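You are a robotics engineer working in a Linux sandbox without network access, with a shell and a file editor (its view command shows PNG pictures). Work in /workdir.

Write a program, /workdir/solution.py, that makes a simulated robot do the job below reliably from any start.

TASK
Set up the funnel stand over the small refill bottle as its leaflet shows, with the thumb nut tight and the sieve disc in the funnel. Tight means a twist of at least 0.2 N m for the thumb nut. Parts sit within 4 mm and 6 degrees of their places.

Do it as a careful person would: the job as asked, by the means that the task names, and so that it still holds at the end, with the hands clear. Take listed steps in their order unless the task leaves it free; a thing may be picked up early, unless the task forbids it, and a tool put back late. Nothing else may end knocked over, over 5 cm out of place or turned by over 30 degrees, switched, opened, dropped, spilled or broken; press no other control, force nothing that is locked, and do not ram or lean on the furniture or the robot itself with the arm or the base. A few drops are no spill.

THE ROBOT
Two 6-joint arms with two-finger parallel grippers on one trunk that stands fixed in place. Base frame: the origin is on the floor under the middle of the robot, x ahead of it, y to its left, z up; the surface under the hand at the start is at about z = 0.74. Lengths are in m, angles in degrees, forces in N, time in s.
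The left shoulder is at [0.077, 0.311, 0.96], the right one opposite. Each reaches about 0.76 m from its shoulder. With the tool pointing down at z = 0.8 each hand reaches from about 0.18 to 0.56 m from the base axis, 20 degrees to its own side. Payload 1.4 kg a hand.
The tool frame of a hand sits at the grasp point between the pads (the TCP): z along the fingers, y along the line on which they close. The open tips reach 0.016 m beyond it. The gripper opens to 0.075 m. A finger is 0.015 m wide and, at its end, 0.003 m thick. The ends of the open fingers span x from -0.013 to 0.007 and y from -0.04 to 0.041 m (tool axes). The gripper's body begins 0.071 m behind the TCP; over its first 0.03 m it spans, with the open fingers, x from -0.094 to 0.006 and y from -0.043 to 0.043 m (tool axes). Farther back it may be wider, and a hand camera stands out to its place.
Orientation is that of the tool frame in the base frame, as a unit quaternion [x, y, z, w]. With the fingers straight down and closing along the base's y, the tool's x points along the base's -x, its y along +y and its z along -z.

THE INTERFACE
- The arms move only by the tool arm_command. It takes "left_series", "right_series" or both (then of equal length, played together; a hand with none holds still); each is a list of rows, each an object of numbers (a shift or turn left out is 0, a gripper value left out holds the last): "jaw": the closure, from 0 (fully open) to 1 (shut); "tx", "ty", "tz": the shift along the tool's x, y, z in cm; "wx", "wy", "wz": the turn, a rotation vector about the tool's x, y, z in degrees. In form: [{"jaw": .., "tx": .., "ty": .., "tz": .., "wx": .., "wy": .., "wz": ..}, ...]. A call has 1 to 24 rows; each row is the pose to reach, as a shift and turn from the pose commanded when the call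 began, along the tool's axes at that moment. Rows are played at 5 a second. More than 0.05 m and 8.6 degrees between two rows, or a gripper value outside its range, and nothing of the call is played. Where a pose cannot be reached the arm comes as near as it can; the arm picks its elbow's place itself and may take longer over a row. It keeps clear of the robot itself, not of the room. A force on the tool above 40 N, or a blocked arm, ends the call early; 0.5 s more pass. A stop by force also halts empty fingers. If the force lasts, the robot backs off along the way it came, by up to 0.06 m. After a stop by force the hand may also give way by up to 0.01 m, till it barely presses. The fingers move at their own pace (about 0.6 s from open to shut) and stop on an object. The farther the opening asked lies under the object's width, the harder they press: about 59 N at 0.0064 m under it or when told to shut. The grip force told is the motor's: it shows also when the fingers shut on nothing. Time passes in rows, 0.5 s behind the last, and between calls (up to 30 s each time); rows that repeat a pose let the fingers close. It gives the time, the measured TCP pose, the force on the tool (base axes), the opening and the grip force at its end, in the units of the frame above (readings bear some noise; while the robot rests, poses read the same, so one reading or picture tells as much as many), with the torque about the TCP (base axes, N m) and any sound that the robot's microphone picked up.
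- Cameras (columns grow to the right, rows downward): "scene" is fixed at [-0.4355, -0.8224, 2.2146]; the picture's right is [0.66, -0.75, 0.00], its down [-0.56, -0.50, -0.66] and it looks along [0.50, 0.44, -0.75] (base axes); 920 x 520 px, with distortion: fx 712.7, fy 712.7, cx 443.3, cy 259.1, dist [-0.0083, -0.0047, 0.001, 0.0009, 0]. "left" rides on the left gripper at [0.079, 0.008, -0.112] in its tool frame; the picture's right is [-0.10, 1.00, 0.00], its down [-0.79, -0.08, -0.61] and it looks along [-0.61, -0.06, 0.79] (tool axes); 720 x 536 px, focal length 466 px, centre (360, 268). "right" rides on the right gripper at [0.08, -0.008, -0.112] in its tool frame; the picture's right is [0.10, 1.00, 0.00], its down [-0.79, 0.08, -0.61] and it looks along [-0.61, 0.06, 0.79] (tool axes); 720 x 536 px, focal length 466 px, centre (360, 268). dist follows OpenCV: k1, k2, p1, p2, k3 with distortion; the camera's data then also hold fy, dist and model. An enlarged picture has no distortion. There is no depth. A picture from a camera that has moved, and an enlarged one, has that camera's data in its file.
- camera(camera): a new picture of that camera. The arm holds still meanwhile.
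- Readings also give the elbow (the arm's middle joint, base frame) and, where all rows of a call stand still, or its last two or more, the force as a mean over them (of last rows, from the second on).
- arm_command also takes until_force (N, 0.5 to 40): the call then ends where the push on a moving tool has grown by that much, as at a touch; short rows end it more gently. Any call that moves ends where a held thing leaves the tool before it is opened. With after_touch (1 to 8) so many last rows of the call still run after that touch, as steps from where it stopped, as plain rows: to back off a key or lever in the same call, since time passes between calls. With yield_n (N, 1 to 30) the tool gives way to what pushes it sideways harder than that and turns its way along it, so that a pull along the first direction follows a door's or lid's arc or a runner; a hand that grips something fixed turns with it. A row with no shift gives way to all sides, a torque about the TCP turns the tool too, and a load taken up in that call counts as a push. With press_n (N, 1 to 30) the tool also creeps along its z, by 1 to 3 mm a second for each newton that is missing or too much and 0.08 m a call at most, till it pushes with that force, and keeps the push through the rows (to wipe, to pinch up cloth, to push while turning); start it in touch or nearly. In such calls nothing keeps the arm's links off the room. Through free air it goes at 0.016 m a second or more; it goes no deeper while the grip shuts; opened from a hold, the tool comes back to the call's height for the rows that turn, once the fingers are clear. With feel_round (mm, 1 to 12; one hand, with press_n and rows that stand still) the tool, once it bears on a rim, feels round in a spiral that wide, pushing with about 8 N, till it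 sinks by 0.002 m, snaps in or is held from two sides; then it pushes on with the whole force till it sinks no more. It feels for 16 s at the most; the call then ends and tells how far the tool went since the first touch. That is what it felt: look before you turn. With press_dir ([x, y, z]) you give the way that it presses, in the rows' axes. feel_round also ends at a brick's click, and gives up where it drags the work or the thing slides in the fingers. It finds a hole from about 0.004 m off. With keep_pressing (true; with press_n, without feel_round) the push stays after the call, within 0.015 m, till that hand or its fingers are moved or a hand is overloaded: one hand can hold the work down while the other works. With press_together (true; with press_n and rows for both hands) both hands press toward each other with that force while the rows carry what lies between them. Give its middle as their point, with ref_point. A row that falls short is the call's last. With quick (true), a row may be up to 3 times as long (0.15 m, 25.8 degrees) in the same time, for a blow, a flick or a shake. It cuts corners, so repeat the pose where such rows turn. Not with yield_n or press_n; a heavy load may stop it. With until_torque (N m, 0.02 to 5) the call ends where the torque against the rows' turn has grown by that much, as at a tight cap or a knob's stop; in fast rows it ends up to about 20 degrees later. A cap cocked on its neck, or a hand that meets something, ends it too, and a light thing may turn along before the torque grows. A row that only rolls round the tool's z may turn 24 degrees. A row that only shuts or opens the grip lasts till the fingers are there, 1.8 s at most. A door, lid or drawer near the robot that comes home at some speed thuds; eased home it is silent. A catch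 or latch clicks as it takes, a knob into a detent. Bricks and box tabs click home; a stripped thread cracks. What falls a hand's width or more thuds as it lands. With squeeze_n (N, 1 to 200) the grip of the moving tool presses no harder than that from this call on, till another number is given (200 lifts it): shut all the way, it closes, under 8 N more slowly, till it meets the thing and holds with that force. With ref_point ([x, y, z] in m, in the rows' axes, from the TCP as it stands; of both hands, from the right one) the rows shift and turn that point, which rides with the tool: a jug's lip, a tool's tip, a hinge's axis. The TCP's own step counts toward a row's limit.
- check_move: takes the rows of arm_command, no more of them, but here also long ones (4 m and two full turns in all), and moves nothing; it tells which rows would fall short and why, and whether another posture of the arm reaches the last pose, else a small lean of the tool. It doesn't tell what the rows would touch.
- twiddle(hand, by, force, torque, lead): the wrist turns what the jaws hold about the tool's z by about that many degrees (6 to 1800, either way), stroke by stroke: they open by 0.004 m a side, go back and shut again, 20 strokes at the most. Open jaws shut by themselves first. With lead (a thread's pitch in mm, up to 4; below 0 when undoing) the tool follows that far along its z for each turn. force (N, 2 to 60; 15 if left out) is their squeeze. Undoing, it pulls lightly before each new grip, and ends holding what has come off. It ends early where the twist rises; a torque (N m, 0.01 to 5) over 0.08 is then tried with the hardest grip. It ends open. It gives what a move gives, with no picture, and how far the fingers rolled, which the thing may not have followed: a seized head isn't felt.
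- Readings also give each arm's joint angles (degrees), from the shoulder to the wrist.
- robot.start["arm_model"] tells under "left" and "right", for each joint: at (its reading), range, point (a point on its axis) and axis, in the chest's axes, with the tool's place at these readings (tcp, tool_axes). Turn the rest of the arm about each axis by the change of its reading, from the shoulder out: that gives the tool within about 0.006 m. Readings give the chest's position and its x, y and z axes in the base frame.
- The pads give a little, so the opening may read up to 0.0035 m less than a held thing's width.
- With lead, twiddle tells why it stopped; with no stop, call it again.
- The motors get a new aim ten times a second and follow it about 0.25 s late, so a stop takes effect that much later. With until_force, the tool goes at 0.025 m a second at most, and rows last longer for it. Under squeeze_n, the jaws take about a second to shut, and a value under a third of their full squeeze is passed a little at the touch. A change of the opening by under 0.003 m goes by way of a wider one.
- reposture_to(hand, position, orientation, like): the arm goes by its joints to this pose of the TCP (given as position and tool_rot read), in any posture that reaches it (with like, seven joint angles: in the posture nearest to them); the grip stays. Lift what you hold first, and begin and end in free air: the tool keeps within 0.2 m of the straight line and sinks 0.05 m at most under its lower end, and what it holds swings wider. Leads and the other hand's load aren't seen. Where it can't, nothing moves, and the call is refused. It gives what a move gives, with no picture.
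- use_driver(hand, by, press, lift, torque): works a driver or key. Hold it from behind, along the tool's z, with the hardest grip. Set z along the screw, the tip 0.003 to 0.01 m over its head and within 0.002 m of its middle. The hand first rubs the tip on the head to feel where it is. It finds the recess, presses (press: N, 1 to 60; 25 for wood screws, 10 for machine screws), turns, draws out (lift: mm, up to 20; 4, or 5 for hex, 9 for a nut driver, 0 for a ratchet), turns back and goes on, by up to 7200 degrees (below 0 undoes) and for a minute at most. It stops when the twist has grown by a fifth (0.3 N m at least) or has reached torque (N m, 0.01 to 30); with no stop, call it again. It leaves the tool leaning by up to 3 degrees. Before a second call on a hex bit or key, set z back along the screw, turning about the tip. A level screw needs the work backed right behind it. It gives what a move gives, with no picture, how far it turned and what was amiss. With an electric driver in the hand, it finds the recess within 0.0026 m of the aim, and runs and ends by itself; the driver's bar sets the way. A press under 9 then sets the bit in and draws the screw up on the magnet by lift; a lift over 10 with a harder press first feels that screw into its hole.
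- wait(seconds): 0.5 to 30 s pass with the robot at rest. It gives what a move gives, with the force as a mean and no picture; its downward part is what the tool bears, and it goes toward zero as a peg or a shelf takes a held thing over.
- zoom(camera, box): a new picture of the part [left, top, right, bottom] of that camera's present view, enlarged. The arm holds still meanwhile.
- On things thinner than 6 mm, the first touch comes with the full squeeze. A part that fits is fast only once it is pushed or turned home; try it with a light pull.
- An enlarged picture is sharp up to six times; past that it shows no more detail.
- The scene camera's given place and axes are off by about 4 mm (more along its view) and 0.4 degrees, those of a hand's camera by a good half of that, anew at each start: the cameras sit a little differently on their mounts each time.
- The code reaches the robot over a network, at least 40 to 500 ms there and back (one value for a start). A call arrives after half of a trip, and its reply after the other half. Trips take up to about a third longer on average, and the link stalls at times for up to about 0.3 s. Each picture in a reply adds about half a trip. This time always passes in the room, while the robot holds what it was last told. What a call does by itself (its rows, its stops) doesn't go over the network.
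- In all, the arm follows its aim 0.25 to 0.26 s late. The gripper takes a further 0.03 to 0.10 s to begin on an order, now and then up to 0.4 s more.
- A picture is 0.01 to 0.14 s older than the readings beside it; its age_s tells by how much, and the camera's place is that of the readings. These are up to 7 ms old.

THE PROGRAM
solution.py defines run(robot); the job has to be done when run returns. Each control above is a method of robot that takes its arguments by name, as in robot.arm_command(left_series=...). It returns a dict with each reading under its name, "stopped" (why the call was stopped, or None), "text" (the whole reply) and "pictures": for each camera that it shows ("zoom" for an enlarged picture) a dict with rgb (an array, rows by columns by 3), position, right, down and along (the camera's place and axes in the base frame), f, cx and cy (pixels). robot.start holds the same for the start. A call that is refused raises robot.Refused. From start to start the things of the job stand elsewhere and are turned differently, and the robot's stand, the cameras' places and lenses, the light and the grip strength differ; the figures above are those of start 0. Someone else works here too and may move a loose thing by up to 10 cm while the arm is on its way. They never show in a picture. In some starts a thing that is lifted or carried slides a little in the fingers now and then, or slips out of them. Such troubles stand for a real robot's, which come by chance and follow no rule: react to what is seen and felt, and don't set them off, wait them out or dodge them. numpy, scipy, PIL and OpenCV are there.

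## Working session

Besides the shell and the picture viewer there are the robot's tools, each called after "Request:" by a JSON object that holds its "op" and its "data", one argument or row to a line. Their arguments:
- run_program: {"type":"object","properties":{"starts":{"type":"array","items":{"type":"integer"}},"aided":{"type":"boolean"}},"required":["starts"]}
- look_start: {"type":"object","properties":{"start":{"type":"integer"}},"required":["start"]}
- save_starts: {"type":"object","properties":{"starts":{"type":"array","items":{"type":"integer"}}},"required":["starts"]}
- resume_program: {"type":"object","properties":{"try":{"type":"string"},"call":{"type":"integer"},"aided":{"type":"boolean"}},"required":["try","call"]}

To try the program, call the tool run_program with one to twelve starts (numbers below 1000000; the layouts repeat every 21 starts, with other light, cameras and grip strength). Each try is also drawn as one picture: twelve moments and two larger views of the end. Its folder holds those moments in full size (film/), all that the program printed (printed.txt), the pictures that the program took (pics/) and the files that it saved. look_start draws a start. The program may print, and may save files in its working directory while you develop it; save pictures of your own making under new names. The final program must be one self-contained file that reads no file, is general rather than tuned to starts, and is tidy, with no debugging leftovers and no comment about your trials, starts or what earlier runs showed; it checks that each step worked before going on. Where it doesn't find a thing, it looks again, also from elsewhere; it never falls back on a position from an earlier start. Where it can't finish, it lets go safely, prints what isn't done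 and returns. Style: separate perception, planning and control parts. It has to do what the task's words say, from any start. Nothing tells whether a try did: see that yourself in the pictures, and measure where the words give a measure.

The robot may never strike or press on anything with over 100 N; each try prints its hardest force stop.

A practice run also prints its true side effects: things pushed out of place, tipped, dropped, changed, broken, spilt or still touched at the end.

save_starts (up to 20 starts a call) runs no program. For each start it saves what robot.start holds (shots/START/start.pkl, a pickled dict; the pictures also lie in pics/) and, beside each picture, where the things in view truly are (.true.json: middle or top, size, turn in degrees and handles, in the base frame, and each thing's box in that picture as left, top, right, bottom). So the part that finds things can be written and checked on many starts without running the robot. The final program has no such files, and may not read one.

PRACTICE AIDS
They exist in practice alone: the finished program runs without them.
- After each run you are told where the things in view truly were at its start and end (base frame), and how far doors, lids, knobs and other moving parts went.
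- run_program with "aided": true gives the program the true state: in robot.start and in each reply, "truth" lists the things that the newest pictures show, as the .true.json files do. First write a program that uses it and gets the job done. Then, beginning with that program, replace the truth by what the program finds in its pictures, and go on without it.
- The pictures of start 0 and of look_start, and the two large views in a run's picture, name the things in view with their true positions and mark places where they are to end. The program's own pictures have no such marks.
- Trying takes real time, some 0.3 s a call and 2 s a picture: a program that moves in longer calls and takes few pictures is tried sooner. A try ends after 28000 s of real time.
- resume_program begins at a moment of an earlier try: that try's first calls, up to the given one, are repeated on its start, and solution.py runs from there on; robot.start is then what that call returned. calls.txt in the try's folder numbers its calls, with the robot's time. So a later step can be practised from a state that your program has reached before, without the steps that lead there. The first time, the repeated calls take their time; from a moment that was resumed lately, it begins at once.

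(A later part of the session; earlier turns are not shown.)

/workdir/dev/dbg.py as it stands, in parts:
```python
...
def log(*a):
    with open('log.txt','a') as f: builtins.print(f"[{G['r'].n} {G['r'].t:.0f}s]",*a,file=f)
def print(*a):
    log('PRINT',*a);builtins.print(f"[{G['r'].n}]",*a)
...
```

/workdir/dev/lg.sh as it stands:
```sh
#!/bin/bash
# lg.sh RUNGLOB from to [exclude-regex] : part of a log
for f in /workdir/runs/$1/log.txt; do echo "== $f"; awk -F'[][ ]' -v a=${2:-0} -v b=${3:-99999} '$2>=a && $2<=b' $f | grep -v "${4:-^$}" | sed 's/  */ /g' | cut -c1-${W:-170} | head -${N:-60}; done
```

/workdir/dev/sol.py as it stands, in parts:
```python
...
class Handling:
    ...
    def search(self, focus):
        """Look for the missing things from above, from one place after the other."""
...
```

View /workdir/runs/030_start12/film.png

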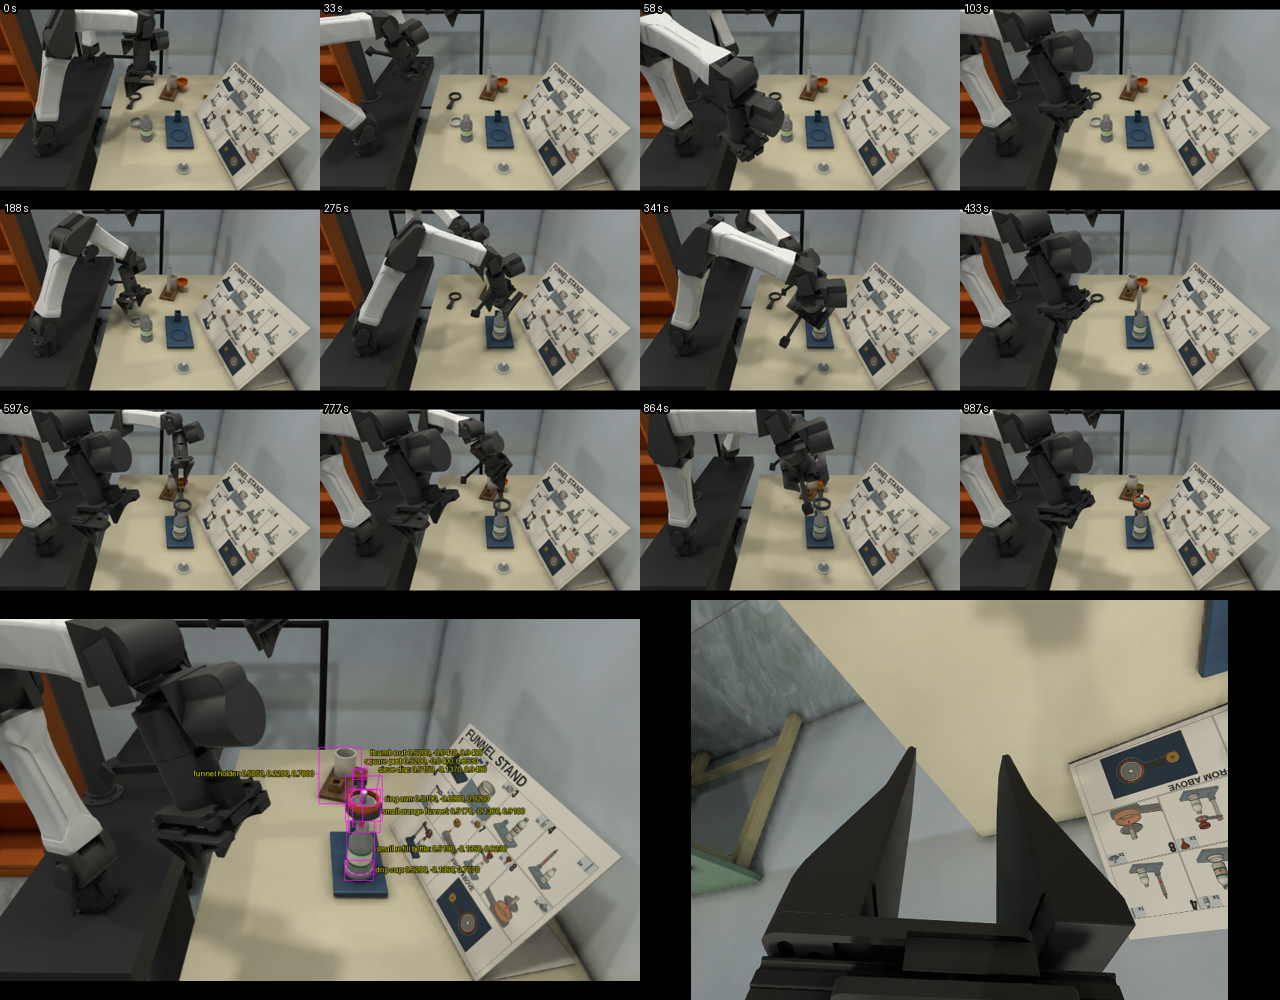

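```bash
cd /workdir; X="MOVE cpu\|  base\|  find"; W=150 dev/lg.sh 030_start0 160 262 "$X\|descended\|carry" ; W=150 N=40 dev/lg.sh 030_start12 155 200 "$X\|descended\|carry"
```

```text
== /workdir/runs/030_start0/log.txt
[160 395s] MOVED arm [0.292, 0.005, 0.746] -> [0.275, -0.021, 0.746] tilt 0 yaw 178.0 179.0
[160 395s] examine ring arm 0.83/0.39 0.03/0.67 NONE T:[0.275, -0.021, 0.746] y179.0 t0 d32
[160 395s] PRINT Setback: the ring arm is not where it was.
[170 431s] TAKE ring arm right 0 lean 0 cost 1.9 -> (array([ 0.4, -0.6, 0.7]), 0)
[174 453s] examine ring arm 0.80/0.60 0.80/0.60 ('at', [315.0, -26.0, 740.0], 'tilt', 0, 'd', [-4.0, -0.0, -0.0, 0.2, 0.0, 0.0]) T:[0.275, -0.021, 0.7
[176 455s] examine ring arm 0.75/0.65 0.75/0.66 ('at', [315.0, -25.0, 741.0], 'tilt', 0, 'd', [-0.3, 0.0, 0.3, 0.1, 0.0, -0.0]) T:[0.275, -0.021, 0.74
[179 460s] grip w 14.8 miss [ 0.5 0.2 -0.3] shift [-0.6 -1.5 -1.3 0. 0.1 -0. ]
[180 461s] PRINT Setback: the ring arm is no longer in the fingers.
[181 462s] TEXT ['stopped in row 1 (right hand): the held thing left the tool; the commanded pose is now the measured one']
[181 462s] PRINT Setback: the right arm did not get through (stopped in row 1 (right hand): the held thing left the tool; the commanded pose is now th
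[192 498s] TAKE ring arm left 0 lean 0 cost 2.4 -> (array([0.5, 0.1, 0.7]), 0)
[195 513s] examine ring arm 0.72/0.68 0.72/0.69 ('at', [323.0, -24.0, 740.0], 'tilt', 0, 'd', [-0.9, -0.6, -1.4, 0.0, -0.0, 0.3]) T:[0.279, -0.021, 0.
[197 515s] examine ring arm 0.69/0.67 0.70/0.68 ('at', [322.0, -25.0, 740.0], 'tilt', 0, 'd', [-1.1, -1.1, 0.0, 0.1, 0.1, -0.2]) T:[0.279, -0.021, 0.7
[202 522s] grip w 14.9 miss [ 0.7 -0.7 -0. ] shift [-0. 1.6 -1.1 0.1 0.1 0.1]
[204 524s] load ['0.71/0.49'] [-0. 0.1 -6.4 0.2 -3.5 -0.2] w 14.9 d37
[206 529s] load ['0.70/0.49'] [ 0.2 0.2 -1.1 0.2 -0.3 -0.1] w 14.9 d38
[213 542s] insert True
[217 547s] examine ring arm 0.73/0.71 0.75/0.72 ('at', [450.0, 80.0, 741.0], 'tilt', 0, 'd', [1.9, -0.0, 0.5, 0.1, 0.1, -0.3]) T:[0.407, 0.081, 0.746]
[217 547s] TAKE ring arm right 0 lean 45 cost 0.7 -> post
[222 567s] examine ring arm 0.68/0.86 0.68/0.86 ('at', [448.0, 78.0, 742.0], 'tilt', 0, 'd', [-1.5, -2.2, 1.2, 0.2, -0.4, -0.2]) T:[0.407, 0.081, 0.74
[224 569s] examine ring arm 0.66/0.92 0.66/0.92 ('at', [450.0, 76.0, 742.0], 'tilt', 1, 'd', [1.4, -1.7, 0.2, 0.1, -0.0, -0.2]) T:[0.407, 0.081, 0.746
[227 574s] grip w 14.6 miss [-0.3 0. 0.5] shift [-0.3 0.3 0.1 -0. -0. -0. ]
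[229 576s] load ['0.59/0.72', '0.41/0.84', '0.31/0.62', '0.23/1.00', '0.27/0.49', '0.21/1.00', '0.16/0.52'] [ 0. -0.7 -0. 0. -0.4 0. ] w 14.6 d42
[230 580s] TEXT ['stopped in row 11 (right hand): the held thing left the tool; the commanded pose is now the measured one']
[230 580s] PRINT Setback: the ring arm is no longer in the fingers.
[236 598s] TAKE ring arm right 0 lean 38 cost 0.9 -> post
[239 605s] examine ring arm 0.69/0.76 0.69/0.76 ('at', [482.0, 100.0, 742.0], 'tilt', 1, 'd', [-2.8, -3.2, 1.6, -0.2, -0.2, -0.1]) T:[0.453, 0.067, 0.
[241 607s] examine ring arm 0.65/0.82 0.66/0.82 ('at', [482.0, 100.0, 742.0], 'tilt', 1, 'd', [0.1, -0.6, 0.1, 0.0, -0.1, -0.0]) T:[0.453, 0.067, 0.74
[244 612s] grip w 14.5 miss [-0.8 0. 0.7] shift [ 0.2 -0. 0.4 0.1 0.1 -0.3]
[246 613s] load ['0.59/0.60', '0.23/0.75', '0.55/0.60', '0.29/1.00', '0.31/0.46', '0.18/1.00', '0.22/0.45'] [ 0.8 -0.3 -0.3 -0.2 -0.4 0. ] w 14.5 d45
[251 630s] load ['0.59/0.61', '0.29/0.74', '0.55/0.62', '0.55/0.88', '0.36/0.44', '0.25/1.00', '0.32/0.45'] [-0.1 -0.5 -0.6 0.1 0.2 0.1] w 14.5 d46
[253 630s] right 0.91/0.27 0.59/0.61 [ 1.6 -3.7 -2.7 0.1 0.1 -0.1] d47
[253 630s] left 0.76/0.41 0.69/0.69 [ 2.6 -0.6 -4.8 0.8 -0.9 -0.1] d48
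[253 630s] scene 0.15/0.69 0.58/0.68 [ 6.6 6. -2.6 -0.5 -0.8 -0. ] d49
[253 630s] gauge ring arm [ 1.4 -3.3 -2.5 0.3 -0.4 -0.1] sd 1.7 T:[0.517, -0.099, 0.972] y-91.0 t1
[260 643s] insert True
== /workdir/runs/030_start12/log.txt
[156 365s] examine ring arm 0.73/0.96 0.73/0.97 ('at', [286.0, 74.0, 740.0], 'tilt', 0, 'd', [-1.0, 0.5, -0.3, 0.1, 0.1, -0.3]) T:[0.302, 0.132, 0.746
[160 370s] grip w 66.3 miss [-0.3 -1. 0. ] shift [-1. -0.3 0.7 -0.4 0.2 -0.1]
[162 371s] load ['0.66/0.79', '0.40/0.78', '0.30/0.80', '0.36/0.87', '0.19/0.85', '0.34/0.79', '0.22/0.89'] [-1.9 -0.6 3. -0.1 -0.7 0.5] w 66.3 d33
[163 374s] TEXT ['stopped in row 8 (right hand): the held thing left the tool; the commanded pose is now the measured one']
[163 374s] PRINT Setback: the ring arm is no longer in the fingers.
[169 394s] TAKE ring arm right 1 lean 38 cost 1.2 -> post
[174 415s] examine ring arm 0.71/0.99 0.71/0.99 ('at', [269.0, 74.0, 740.0], 'tilt', 0, 'd', [-2.6, -4.6, -0.2, 0.2, -0.0, -0.0]) T:[0.304, 0.124, 0.7
[176 416s] examine ring arm 0.70/0.94 0.70/0.94 ('at', [269.0, 74.0, 740.0], 'tilt', 1, 'd', [-0.2, 0.7, -0.0, 0.2, 0.1, -0.2]) T:[0.304, 0.124, 0.746
[179 420s] grip w 66.7 miss [0.7 0.7 0.5] shift [ 1. 0.9 0.4 0.2 -0.1 -0.2]
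[180 422s] TEXT ['stopped in row 3 (right hand): the held thing left the tool; the commanded pose is now the measured one']
[180 422s] PRINT Setback: the ring arm is no longer in the fingers.
[186 443s] TAKE ring arm right 1 lean 38 cost 1.5 -> post
[189 452s] examine ring arm 0.71/0.98 0.71/0.98 ('at', [265.0, 74.0, 740.0], 'tilt', 0, 'd', [-1.2, -3.0, 0.9, -0.1, 0.1, -1.0]) T:[0.3, 0.123, 0.746]
[191 453s] examine ring arm 0.71/1.00 0.71/1.00 ('at', [263.0, 75.0, 740.0], 'tilt', 0, 'd', [-2.2, 1.1, 0.0, 0.0, 0.0, 0.2]) T:[0.3, 0.123, 0.746] y5
[195 458s] grip w 66.5 miss [-0.7 -0.4 -0.8] shift [ 0.3 -0.3 0. 0. -0. 0.1]
[197 460s] load ['0.68/0.80'] [-1.2 -0.6 1.5 -0.1 -0.9 0.6] w 66.5 d38
```

```bash
cd /workdir; X="MOVE cpu\|  base\|  find"; W=150 N=45 dev/lg.sh 030_start5 175 262 "$X" ; W=150 N=14 dev/lg.sh 030_start7 203 214 "$X"; W=190 N=8 dev/lg.sh 030_start1 352 360 "$X";  W=150 N=16 dev/lg.sh 030_start18 360 379 "$X"
```

```text
== /workdir/runs/030_start5/log.txt
[178 387s] grip w 14.9 miss [-1. -0.3 -0. ] shift [-0. -0.5 -0.1 -0.1 0.1 0.1]
[180 388s] load ['0.63/0.77', '0.19/1.00', '0.30/0.71', '0.11/1.00', '0.20/0.57', '0.22/0.75', '0.18/0.54'] [ 0. -0.7 -0.2 0.2 -0.6 0.4] w 14.9 d37
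[185 406s] load ['0.61/0.80', '0.29/1.00', '0.33/0.78', '0.22/0.99', '0.26/0.60', '0.23/0.75', '0.22/0.63'] [ 1.2 -0.8 -0.5 0. 0. -0. ] w 14.9 d38
[187 406s] right 0.80/0.14 0.62/0.80 [ 0.6 0.2 -1.7 0. 0.1 -0.1] d39
[187 406s] left 0.75/0.40 0.70/0.69 [ 0. 2.9 -3.5 0.3 -0.8 0.4] d40
[187 406s] scene 0.79/0.64 0.76/0.30 [ 0.2 0.7 -4.2 -0.4 -1.3 -0.3] d41
[187 406s] gauge ring arm [ 0.2 0.3 -1.8 0.1 -0.5 0.1] sd 1.7 T:[0.521, -0.097, 0.972] y-90.0 t1
[192 412s] descended [ 0.2 0.7 2.2 0.4 -0.1 0.1] lead [-0.2 0.4 0.8 0.4 -0.2 0. ]
[193 414s] carry 10 [ 1.7 -1.2 11.8 -0.8 -0.6 -0.3] M -0.06 w 14.9 
[194 417s] carry 10 [ 0.5 0. -0.1 0. -0. -0.1] M -0.02 w 14.9 
[194 417s] insert True
[200 421s] right 0.77/0.25 0.71/0.81 [ 2.3 -0.1 3.2 -0.1 5.3 -0.1] d42
[200 421s] left 0.65/0.39 0.65/0.76 [-0.2 0.3 0. 0.3 3.9 -0.6] d43
[200 421s] scene 0.82/0.49 0.77/0.72 [ 1.4 1.9 -4.4 -0.1 4.9 0.1] d44
[200 421s] gauge ring arm [ 0.2 0.1 0.8 0.1 4.6 -0.1] sd 1.5 T:[0.52, -0.099, 0.923] y-90.0 t5
[200 421s] TAKE thumb nut right 0 lean 30 cost 0.1 -> post
[205 440s] examine thumb nut 0.93/1.00 0.94/1.00 ('at', [368.0, -2.0, 741.0], 'tilt', 0, 'd', [-3.4, 0.1, 0.6, -0.1, 0.0, -0.0]) T:[0.379, -0.008, 0.7
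[207 441s] examine thumb nut 0.93/1.00 0.93/1.00 ('at', [369.0, -3.0, 741.0], 'tilt', 0, 'd', [1.2, -0.8, -0.1, 0.0, 0.0, -0.0]) T:[0.379, -0.008, 0.7
[210 446s] grip w 25.4 miss [-0.1 -0. -0.1] shift [-0. -0.8 -0.1 -0.2 0.2 0. ]
[212 447s] load ['0.92/0.78'] [ 0.4 0.8 0. 0.2 -0.3 -0.1] w 25.4 d47
[216 459s] load ['0.94/0.74'] [-0.9 -0.7 -0. -0.2 -0.2 0.1] w 25.3 d48
[218 459s] right 0.67/0.24 0.95/0.74 [ 0.3 0.7 -0.9 -0.3 -0.1 -0. ] d49
[218 459s] left 0.69/0.22 0.77/0.50 [ 1. 0.4 -2.4 -0.3 0.5 -0. ] d50
[218 459s] scene 0.80/0.19 0.00/0.00 [-0. 0. 0. -0. -0. 0.] d51
[218 459s] gauge thumb nut [ 0.7 0.6 -1.7 -0.2 0.1 0. ] sd 1.6 T:[0.524, -0.039, 0.972] y-139.0 t0
[223 464s] descended [ 0.7 -0.3 0.5 0.1 -0.3 0. ] lead [ 0.9 -0. 4.8 0.2 -0.6 -0.1]
[224 466s] carry 10 [-0.7 0. 15.3 -0.1 -0.4 0. ] M -0.03 w 25.3 
[225 469s] carry 10 [-0.4 0.1 15.3 -0.2 -0.5 0. ] M 0.01 w 25.3 
[226 473s] carry 20 [-2.1 -0.4 11.6 0. 0.8 0. ] M 0.01 w 25.3 
[227 476s] carry 10 [-1.6 0.9 6.3 -0.1 0.3 -0. ] M -0.01 w 25.3 
[227 476s] insert True
[228 481s] screw 55 -55
[229 484s] run_down False 55 h 6.2 [ 9.1 3. 21.2] M 0.08 w 25.3 T:[0.519, -0.041, 0.946] y166.0 t1
[230 485s] MOVED post [0.519, -0.04, 0.853] -> [0.521, -0.04, 0.857] tilt 1 yaw -90.0 -90.0
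[231 486s] MOVED post [0.521, -0.04, 0.857] -> [0.52, -0.041, 0.853] tilt 0 yaw -90.0 -90.0
[236 496s] PRINT Setback: the right arm did not get through (it fell short).
[236 496s] TAKE thumb nut right 0 lean 30 cost 0.1 -> post
[237 500s] PRINT Setback: the right arm did not get through (it fell short).
[237 500s] TAKE thumb nut right 0 lean 30 cost 0.3 -> post
[239 502s] examine thumb nut 0.81/1.00 0.92/1.00 ('at', [515.0, -33.0, 937.0], 'tilt', 0, 'd', [2.4, 1.9, 4.5, 0.3, -0.3, -0.0]) T:[0.52, -0.041, 0.94
[241 504s] examine thumb nut 0.91/1.00 0.93/1.00 ('at', [515.0, -32.0, 937.0], 'tilt', 0, 'd', [-0.3, 0.5, 0.4, -0.0, -0.1, -0.0]) T:[0.52, -0.041, 0.
[249 512s] screw 55 -55
[250 516s] run_down False 55 h 4.8 [ 1.7 -0.3 4.7] M 0.10 w 25.7 T:[0.519, -0.04, 0.945] y105.0 t0
[258 530s] run_down False 110 h 4.5 [1.1 0.7 4.5] M -0.01 w 25.7 T:[0.52, -0.041, 0.945] y-5.0 t0
== /workdir/runs/030_start7/log.txt
[206 488s] descended [-0.1 0.7 0.8 0.2 0. -0.1] lead [ 0.5 -1.1 3.9 -0.5 -0.4 0. ]
[207 491s] carry 10 [-0.6 -1.8 12.9 -0.8 0.5 0.2] M -0.03 w 14.5 
[208 494s] carry 10 [-0.4 0.2 0.5 0.3 -0.1 0.3] M 0.04 w 14.5 
[208 494s] insert True
[214 498s] left 0.73/0.16 0.82/0.97 [ 2. 0.2 3.9 0.3 4.3 -0. ] d43
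[214 498s] right 0.78/0.22 0.71/0.72 [-0.2 1.6 4. 0.4 4.7 -0.3] d44
[214 498s] scene 0.75/0.25 0.72/0.93 [-6.3 3.1 8.5 0.5 4.7 0. ] d45
[214 498s] gauge ring arm [-0.9 0.6 5.2 0.4 4.5 -0.1] sd 1.4 T:[0.47, -0.049, 0.923] y-90.0 t5
[214 498s] PRINT Setback: the ring arm does not sit right.
[214 498s] TAKE ring arm left 0 lean 33 cost 0.2 -> post
== /workdir/runs/030_start1/log.txt
[355 890s] tighten True 3 h 0.0 [-0.9 0.3 -0.3] M 0.52 w 25.6 T:[0.47, 0.06, 0.94] y-152.0 t0
[355 890s] screwed True
[358 894s] TEXT ['left hand out of reach, approached as far as the arm can: row 4 (row 4: joint 4 at its end (1 is at the shoulder); short by 0.007 m and 0.0 degrees)']
[358 894s] PRINT Setback: the left arm did not get through (out of reach).
[358 894s] TAKE thumb nut left 0 lean 22 cost 0.0 -> post
[360 899s] examine thumb nut 0.90/1.00 0.92/1.00 ('at', [476.0, 59.0, 932.0], 'tilt', 0, 'd', [-0.5, 0.6, 0.5, -0.1, -0.1, 0.0]) T:[0.47, 0.06, 0.94] y-151.0 t0 d56
== /workdir/runs/030_start18/log.txt
[361 822s] TEXT ['stopped in row 7 (left hand): the torque grew by the amount asked; the commanded pose is now the measured one']
[361 822s] run_down True 37 h 0.4 [-1.1 1.7 1.1] M 0.01 w 25.3 T:[0.47, 0.01, 0.94] y-134.0 t0
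[365 826s] tighten True 17 h 0.4 [-0.2 2.4 1. ] M 0.53 w 25.0 T:[0.47, 0.01, 0.94] y-148.0 t0
[372 835s] tighten True 7 h 0.4 [-2.3 1.6 -0.3] M 0.60 w 25.7 T:[0.47, 0.01, 0.94] y-153.0 t0
[372 835s] screwed True
[379 845s] left 0.83/0.24 0.86/1.00 [1.3 1.1 4.4 0.3 0. 0. ] d54
[379 845s] right 0.54/0.02 0.88/0.93 [ 0.4 -1. 1.7 0.5 0.3 -0. ] d55
[379 845s] scene 0.65/0.34 0.80/1.00 [ 3. -2.7 7.3 -0.1 -0.2 -0. ] d56
[379 845s] gauge thumb nut [ 0.7 -0.4 4.7 -0. -0. 0. ] sd 2.1 T:[0.47, 0.01, 0.94] y-152.0 t0
[379 845s] PRINT Setback: the thumb nut does not sit right.
[379 845s] TAKE thumb nut left 0 lean 23 cost 0.0 -> post
```

```bash
cd /workdir; cat > dev/conf.py <<'E'
import sys,glob,re,collections,numpy as np
# stats of the confirm gauges (the gauge after 'insert True')
R=collections.defaultdict(list)
for f in [f for a in sys.argv[1:] for f in sorted(glob.glob(f'/workdir/runs/{a}*/log.txt'))]:
    after=False
    for l in open(f):
        if 'insert True' in l or 'screwed' in l: after=True
        if 'TAKE' in l: after=False
        m=re.search(r'gauge (.*?) \[(.*?)\] sd (\S+)',l)
        if m and after: R[m[1]].append([float(x) for x in m[2].split()]+[float(m[3])]);after=False
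np.set_printoptions(precision=1,suppress=True,linewidth=200)
for k,v in R.items():
    v=np.array(v);print(k.ljust(10),len(v),'mean',v.mean(0),'sd',v.std(0),'max',abs(v).max(0))
E
python3 dev/conf.py 030; X="MOVE cpu\|  base"; W=150 N=30 dev/lg.sh 030_start20 409 440 "$X\|^.* \(left\|right\|scene\) 0";  W=150 N=16 dev/lg.sh 030_start0 508 524 "$X"
```

```text
drip cup   8 mean [ 0.4 -0.  -0.3  0.3 -0.5  0.   0.4] sd [0.4 0.4 0.3 0.4 0.2 0.  0.1] max [0.9 0.6 0.7 0.7 0.7 0.  0.5]
bottle     8 mean [-0.1  0.2  0.8  0.1 -0.1  0.   0.5] sd [0.3 0.8 0.1 0.1 0.1 0.  0.1] max [0.6 0.9 0.9 0.3 0.4 0.  0.6]
post       8 mean [-0.1  0.   0.1  0.2  0.   0.2  2.9] sd [0.1 0.1 0.2 0.1 0.1 0.2 0.2] max [0.2 0.2 0.4 0.4 0.1 0.4 3. ]
ring arm   9 mean [-0.1  0.1  1.6  0.4  4.5 -0.   1.5] sd [0.3 0.2 1.5 0.2 0.1 0.1 0.1] max [0.9 0.6 5.2 0.6 4.7 0.2 1.6]
thumb nut  9 mean [ 0.1 -0.1  1.6  0.1 -0.2  0.   2. ] sd [0.3 0.6 1.5 0.3 0.1 0.  0.4] max [0.7 1.3 4.7 0.6 0.4 0.  2.7]
funnel     7 mean [ 0.1 -0.4  0.3  0.2  0.   0.   0.6] sd [0.7 0.5 0.1 0.2 0.1 0.  0.1] max [1.  1.3 0.5 0.6 0.1 0.  0.7]
sieve disc 8 mean [ 0.5 -0.2 -0.2  0.6 -1.4  0.   0.6] sd [1.4 0.7 1.3 0.7 0.4 0.  0. ] max [3.3 1.4 2.7 1.5 2.2 0.  0.6]
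== /workdir/runs/030_start20/log.txt
[409 802s] descended [ 0.4 0.2 0.3 -0.3 -0.1 -0. ] lead [ 0.9 1.1 3.9 0. -0.4 -0.1]
[410 805s] carry 10 [-5.5 0.1 44.5 0.2 1.5 0. ] M 0.00 w 56.2 
[411 808s] carry 10 [-7. 0.5 22.3 0. 1.7 0. ] M 0.04 w 56.2 
[412 810s] MOVED bottle [0.469, -0.086, 0.823] -> [0.474, -0.09, 0.825] tilt 5 yaw 118.0 117.0
[412 810s] carry 10 [ 7.4 -0.4 17.7 0.2 -1.9 0. ] M 0.03 w 56.2 
[413 813s] carry 10 [ 8.4 1.6 17.4 0.3 -2.1 0. ] M 0.05 w 56.2 
[414 817s] MOVED bottle [0.474, -0.09, 0.825] -> [0.471, -0.086, 0.823] tilt 0 yaw 117.0 117.0
[414 817s] carry 20 [-2.1 0.1 16.4 0.2 0.3 -0. ] M -0.01 w 56.2 
[415 820s] MOVED bottle [0.471, -0.086, 0.823] -> [0.474, -0.088, 0.824] tilt 4 yaw 117.0 116.0
[415 820s] carry 10 [ 6.3 1.1 16.4 0.2 -1.7 -0. ] M 0.00 w 56.2 
[416 824s] MOVED bottle [0.474, -0.088, 0.824] -> [0.468, -0.084, 0.824] tilt 3 yaw 116.0 116.0
[416 824s] carry 20 [-6.2 0.5 6.6 0.1 1.6 -0. ] M -0.01 w 56.2 
[417 827s] carry 10 [ 0.7 0.3 0.6 0.2 -0.4 -0. ] M -0.06 w 56.2 
[417 827s] insert True
[423 831s] gauge funnel [-0.8 -0.8 0.3 0.1 -0.1 -0. ] sd 0.5 T:[0.467, -0.086, 0.909] y124.0 t0
[423 831s] PRINT Setback: there is no way to take the sieve disc.
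[429 848s] find sieve disc 2 False False T:[0.236, -0.217, 0.755] y-174.0 t0
[432 855s] find sieve disc 3 False False T:[0.236, -0.217, 0.755] y-174.0 t0
[434 860s] find sieve disc 4 False False T:[0.236, -0.217, 0.755] y-174.0 t0
[434 860s] find sieve disc 2 False False T:[0.236, -0.217, 0.755] y-174.0 t0
[437 869s] find sieve disc 5 False False T:[0.236, -0.217, 0.755] y-174.0 t0
[437 869s] find sieve disc 2 [ 623. -273. 768.] 111 T:[0.236, -0.217, 0.755] y-174.0 t0
[437 869s] PRINT Setback: there is no way to take the sieve disc.
== /workdir/runs/030_start0/log.txt
[508 1162s] right 0.87/0.63 0.76/0.81 [ 0.9 1. -1.3 -0.3 0.1 0. ] d82
[508 1162s] left 0.70/0.83 0.70/0.87 [ 0.6 -1.1 -1.2 -0.5 -0. -0. ] d83
[508 1162s] scene 0.69/0.46 0.58/0.79 [ 0.5 1. -0.6 -0.5 1.3 0. ] d84
[508 1162s] gauge sieve disc [ 0.7 1. -0.9 -0.4 0.2 0. ] sd 0.6 T:[0.519, -0.136, 0.983] y119.0 t0
[513 1169s] descended [-0.2 -1.1 -1.2 -0. 0.2 0. ] lead [ 1.3 0.4 1.8 0.1 -0.4 0.2]
[514 1171s] carry 10 [-1.1 -0.1 -0.8 0.2 0.2 -0. ] M -0.04 w 10.6 
[514 1171s] insert True
[520 1176s] right 0.91/0.74 0.89/0.67 [ 1.6 -0.7 0.3 0.6 -2.1 -0. ] d85
[520 1176s] left 0.72/0.74 0.68/0.15 [ 1.3 0.6 -3.6 0.2 0.4 -0. ] d86
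[520 1176s] scene 0.70/0.57 0.61/0.67 [ 1. -0.8 0.9 0.9 -1.4 0. ] d87
[520 1176s] gauge sieve disc [ 3.3 -0.4 -2.7 0.7 -1.9 -0. ] sd 0.6 T:[0.519, -0.137, 0.949] y119.0 t0
[520 1176s] PRINT Setback: the sieve disc does not sit right.
[520 1176s] PRINT Setback: there is no way to take the sieve disc.
```

```bash
cd /workdir; grep -h "sieve" runs/030_start20/log.txt | grep -v "False False" | sed 's/  */ /g' | cut -c1-150 | head -12; grep -h "review\|MOVED" runs/030_*/log.txt | grep -v "MOVED \(arm\|post\|bottle\)" | sed 's/  */ /g' | cut -c1-150 | head -20; grep -h " find .* 1[0-9] " runs/030_*/log.txt | grep -i "false\|sieve"| sed 's/  */ /g' | cut -c1-110 | head -20
```

```text
[58 190s] find sieve disc 2 [ 582. -551. 764.] 138 T:[0.236, -0.217, 0.755] y-174.0 t0
[423 831s] PRINT Setback: there is no way to take the sieve disc.
[437 869s] find sieve disc 2 [ 623. -273. 768.] 111 T:[0.236, -0.217, 0.755] y-174.0 t0
[437 869s] PRINT Setback: there is no way to take the sieve disc.
[453 916s] find sieve disc 2 [ 233. -218. 731.] 1 T:[0.236, -0.217, 0.755] y-174.0 t0
[453 916s] TAKE sieve disc right 0 lean 22 cost 0.1 -> funnel
[456 926s] examine sieve disc 0.65/1.00 0.73/1.00 ('at', [233.0, -219.0, 739.0], 'tilt', 1, 'd', [0.1, -0.6, 7.3, 1.1, -0.9, -0.0]) T:[0.236, -0.217, 
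[458 927s] examine sieve disc 0.70/1.00 0.73/1.00 ('at', [233.0, -218.0, 739.0], 'tilt', 0, 'd', [-0.2, 1.1, 0.4, -0.4, -0.1, -0.0]) T:[0.236, -0.217,
[470 950s] gauge sieve disc [ 3.1 0.5 -1.5 0.1 0.3 -0. ] sd 0.7 T:[0.47, -0.086, 0.978] y110.0 t1
[484 969s] gauge sieve disc [ 1.9 1. -1.9 0.3 -2.2 0. ] sd 0.6 T:[0.468, -0.085, 0.949] y110.0 t0
[51 193s] MOVED cup [0.306, -0.076, 0.749] -> [0.247, -0.091, 0.749] tilt 0 yaw -132.0 -128.0
[52 193s] MOVED cup [0.247, -0.091, 0.749] -> [0.244, -0.092, 0.749] tilt 0 yaw -128.0 -129.0
[703 1272s] MOVED funnel [0.343, -0.199, 0.759] -> [0.344, -0.194, 0.759] tilt 69 yaw 56.0 56.0
[487 1076s] MOVED disc [0.49, -0.375, 0.755] -> [0.443, -0.353, 0.755] tilt 0 yaw 71.0 74.0
[488 1076s] MOVED disc [0.443, -0.353, 0.755] -> [0.423, -0.344, 0.755] tilt 0 yaw 74.0 74.0
[489 1080s] MOVED disc [0.423, -0.344, 0.755] -> [0.4, -0.333, 0.755] tilt 0 yaw 74.0 74.0
[46 140s] find sieve disc 15 [ 279. -240. 739.] 0 T:[0.292, -0.236, 0.755] y-166.0 t0
[44 151s] find sieve disc 15 [ 411. -209. 739.] 0 T:[0.406, -0.206, 0.755] y-53.0 t0
[48 140s] find sieve disc 15 [ 519. -290. 740.] 0 T:[0.522, -0.286, 0.755] y-36.0 t0
[47 146s] find sieve disc 15 [ 455. -368. 740.] 0 T:[0.455, -0.369, 0.755] y41.0 t0
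[45 124s] find sieve disc 15 False False T:[0.236, -0.217, 0.755] y-174.0 t0
[45 132s] find sieve disc 15 [ 517. -403. 739.] 0 T:[0.523, -0.405, 0.755] y180.0 t0
[48 156s] find sieve disc 15 [ 489. -379. 739.] 0 T:[0.49, -0.375, 0.755] y71.0 t0
[47 149s] find sieve disc 15 [ 507. -438. 740.] 0 T:[0.508, -0.437, 0.755] y2.0 t0
```

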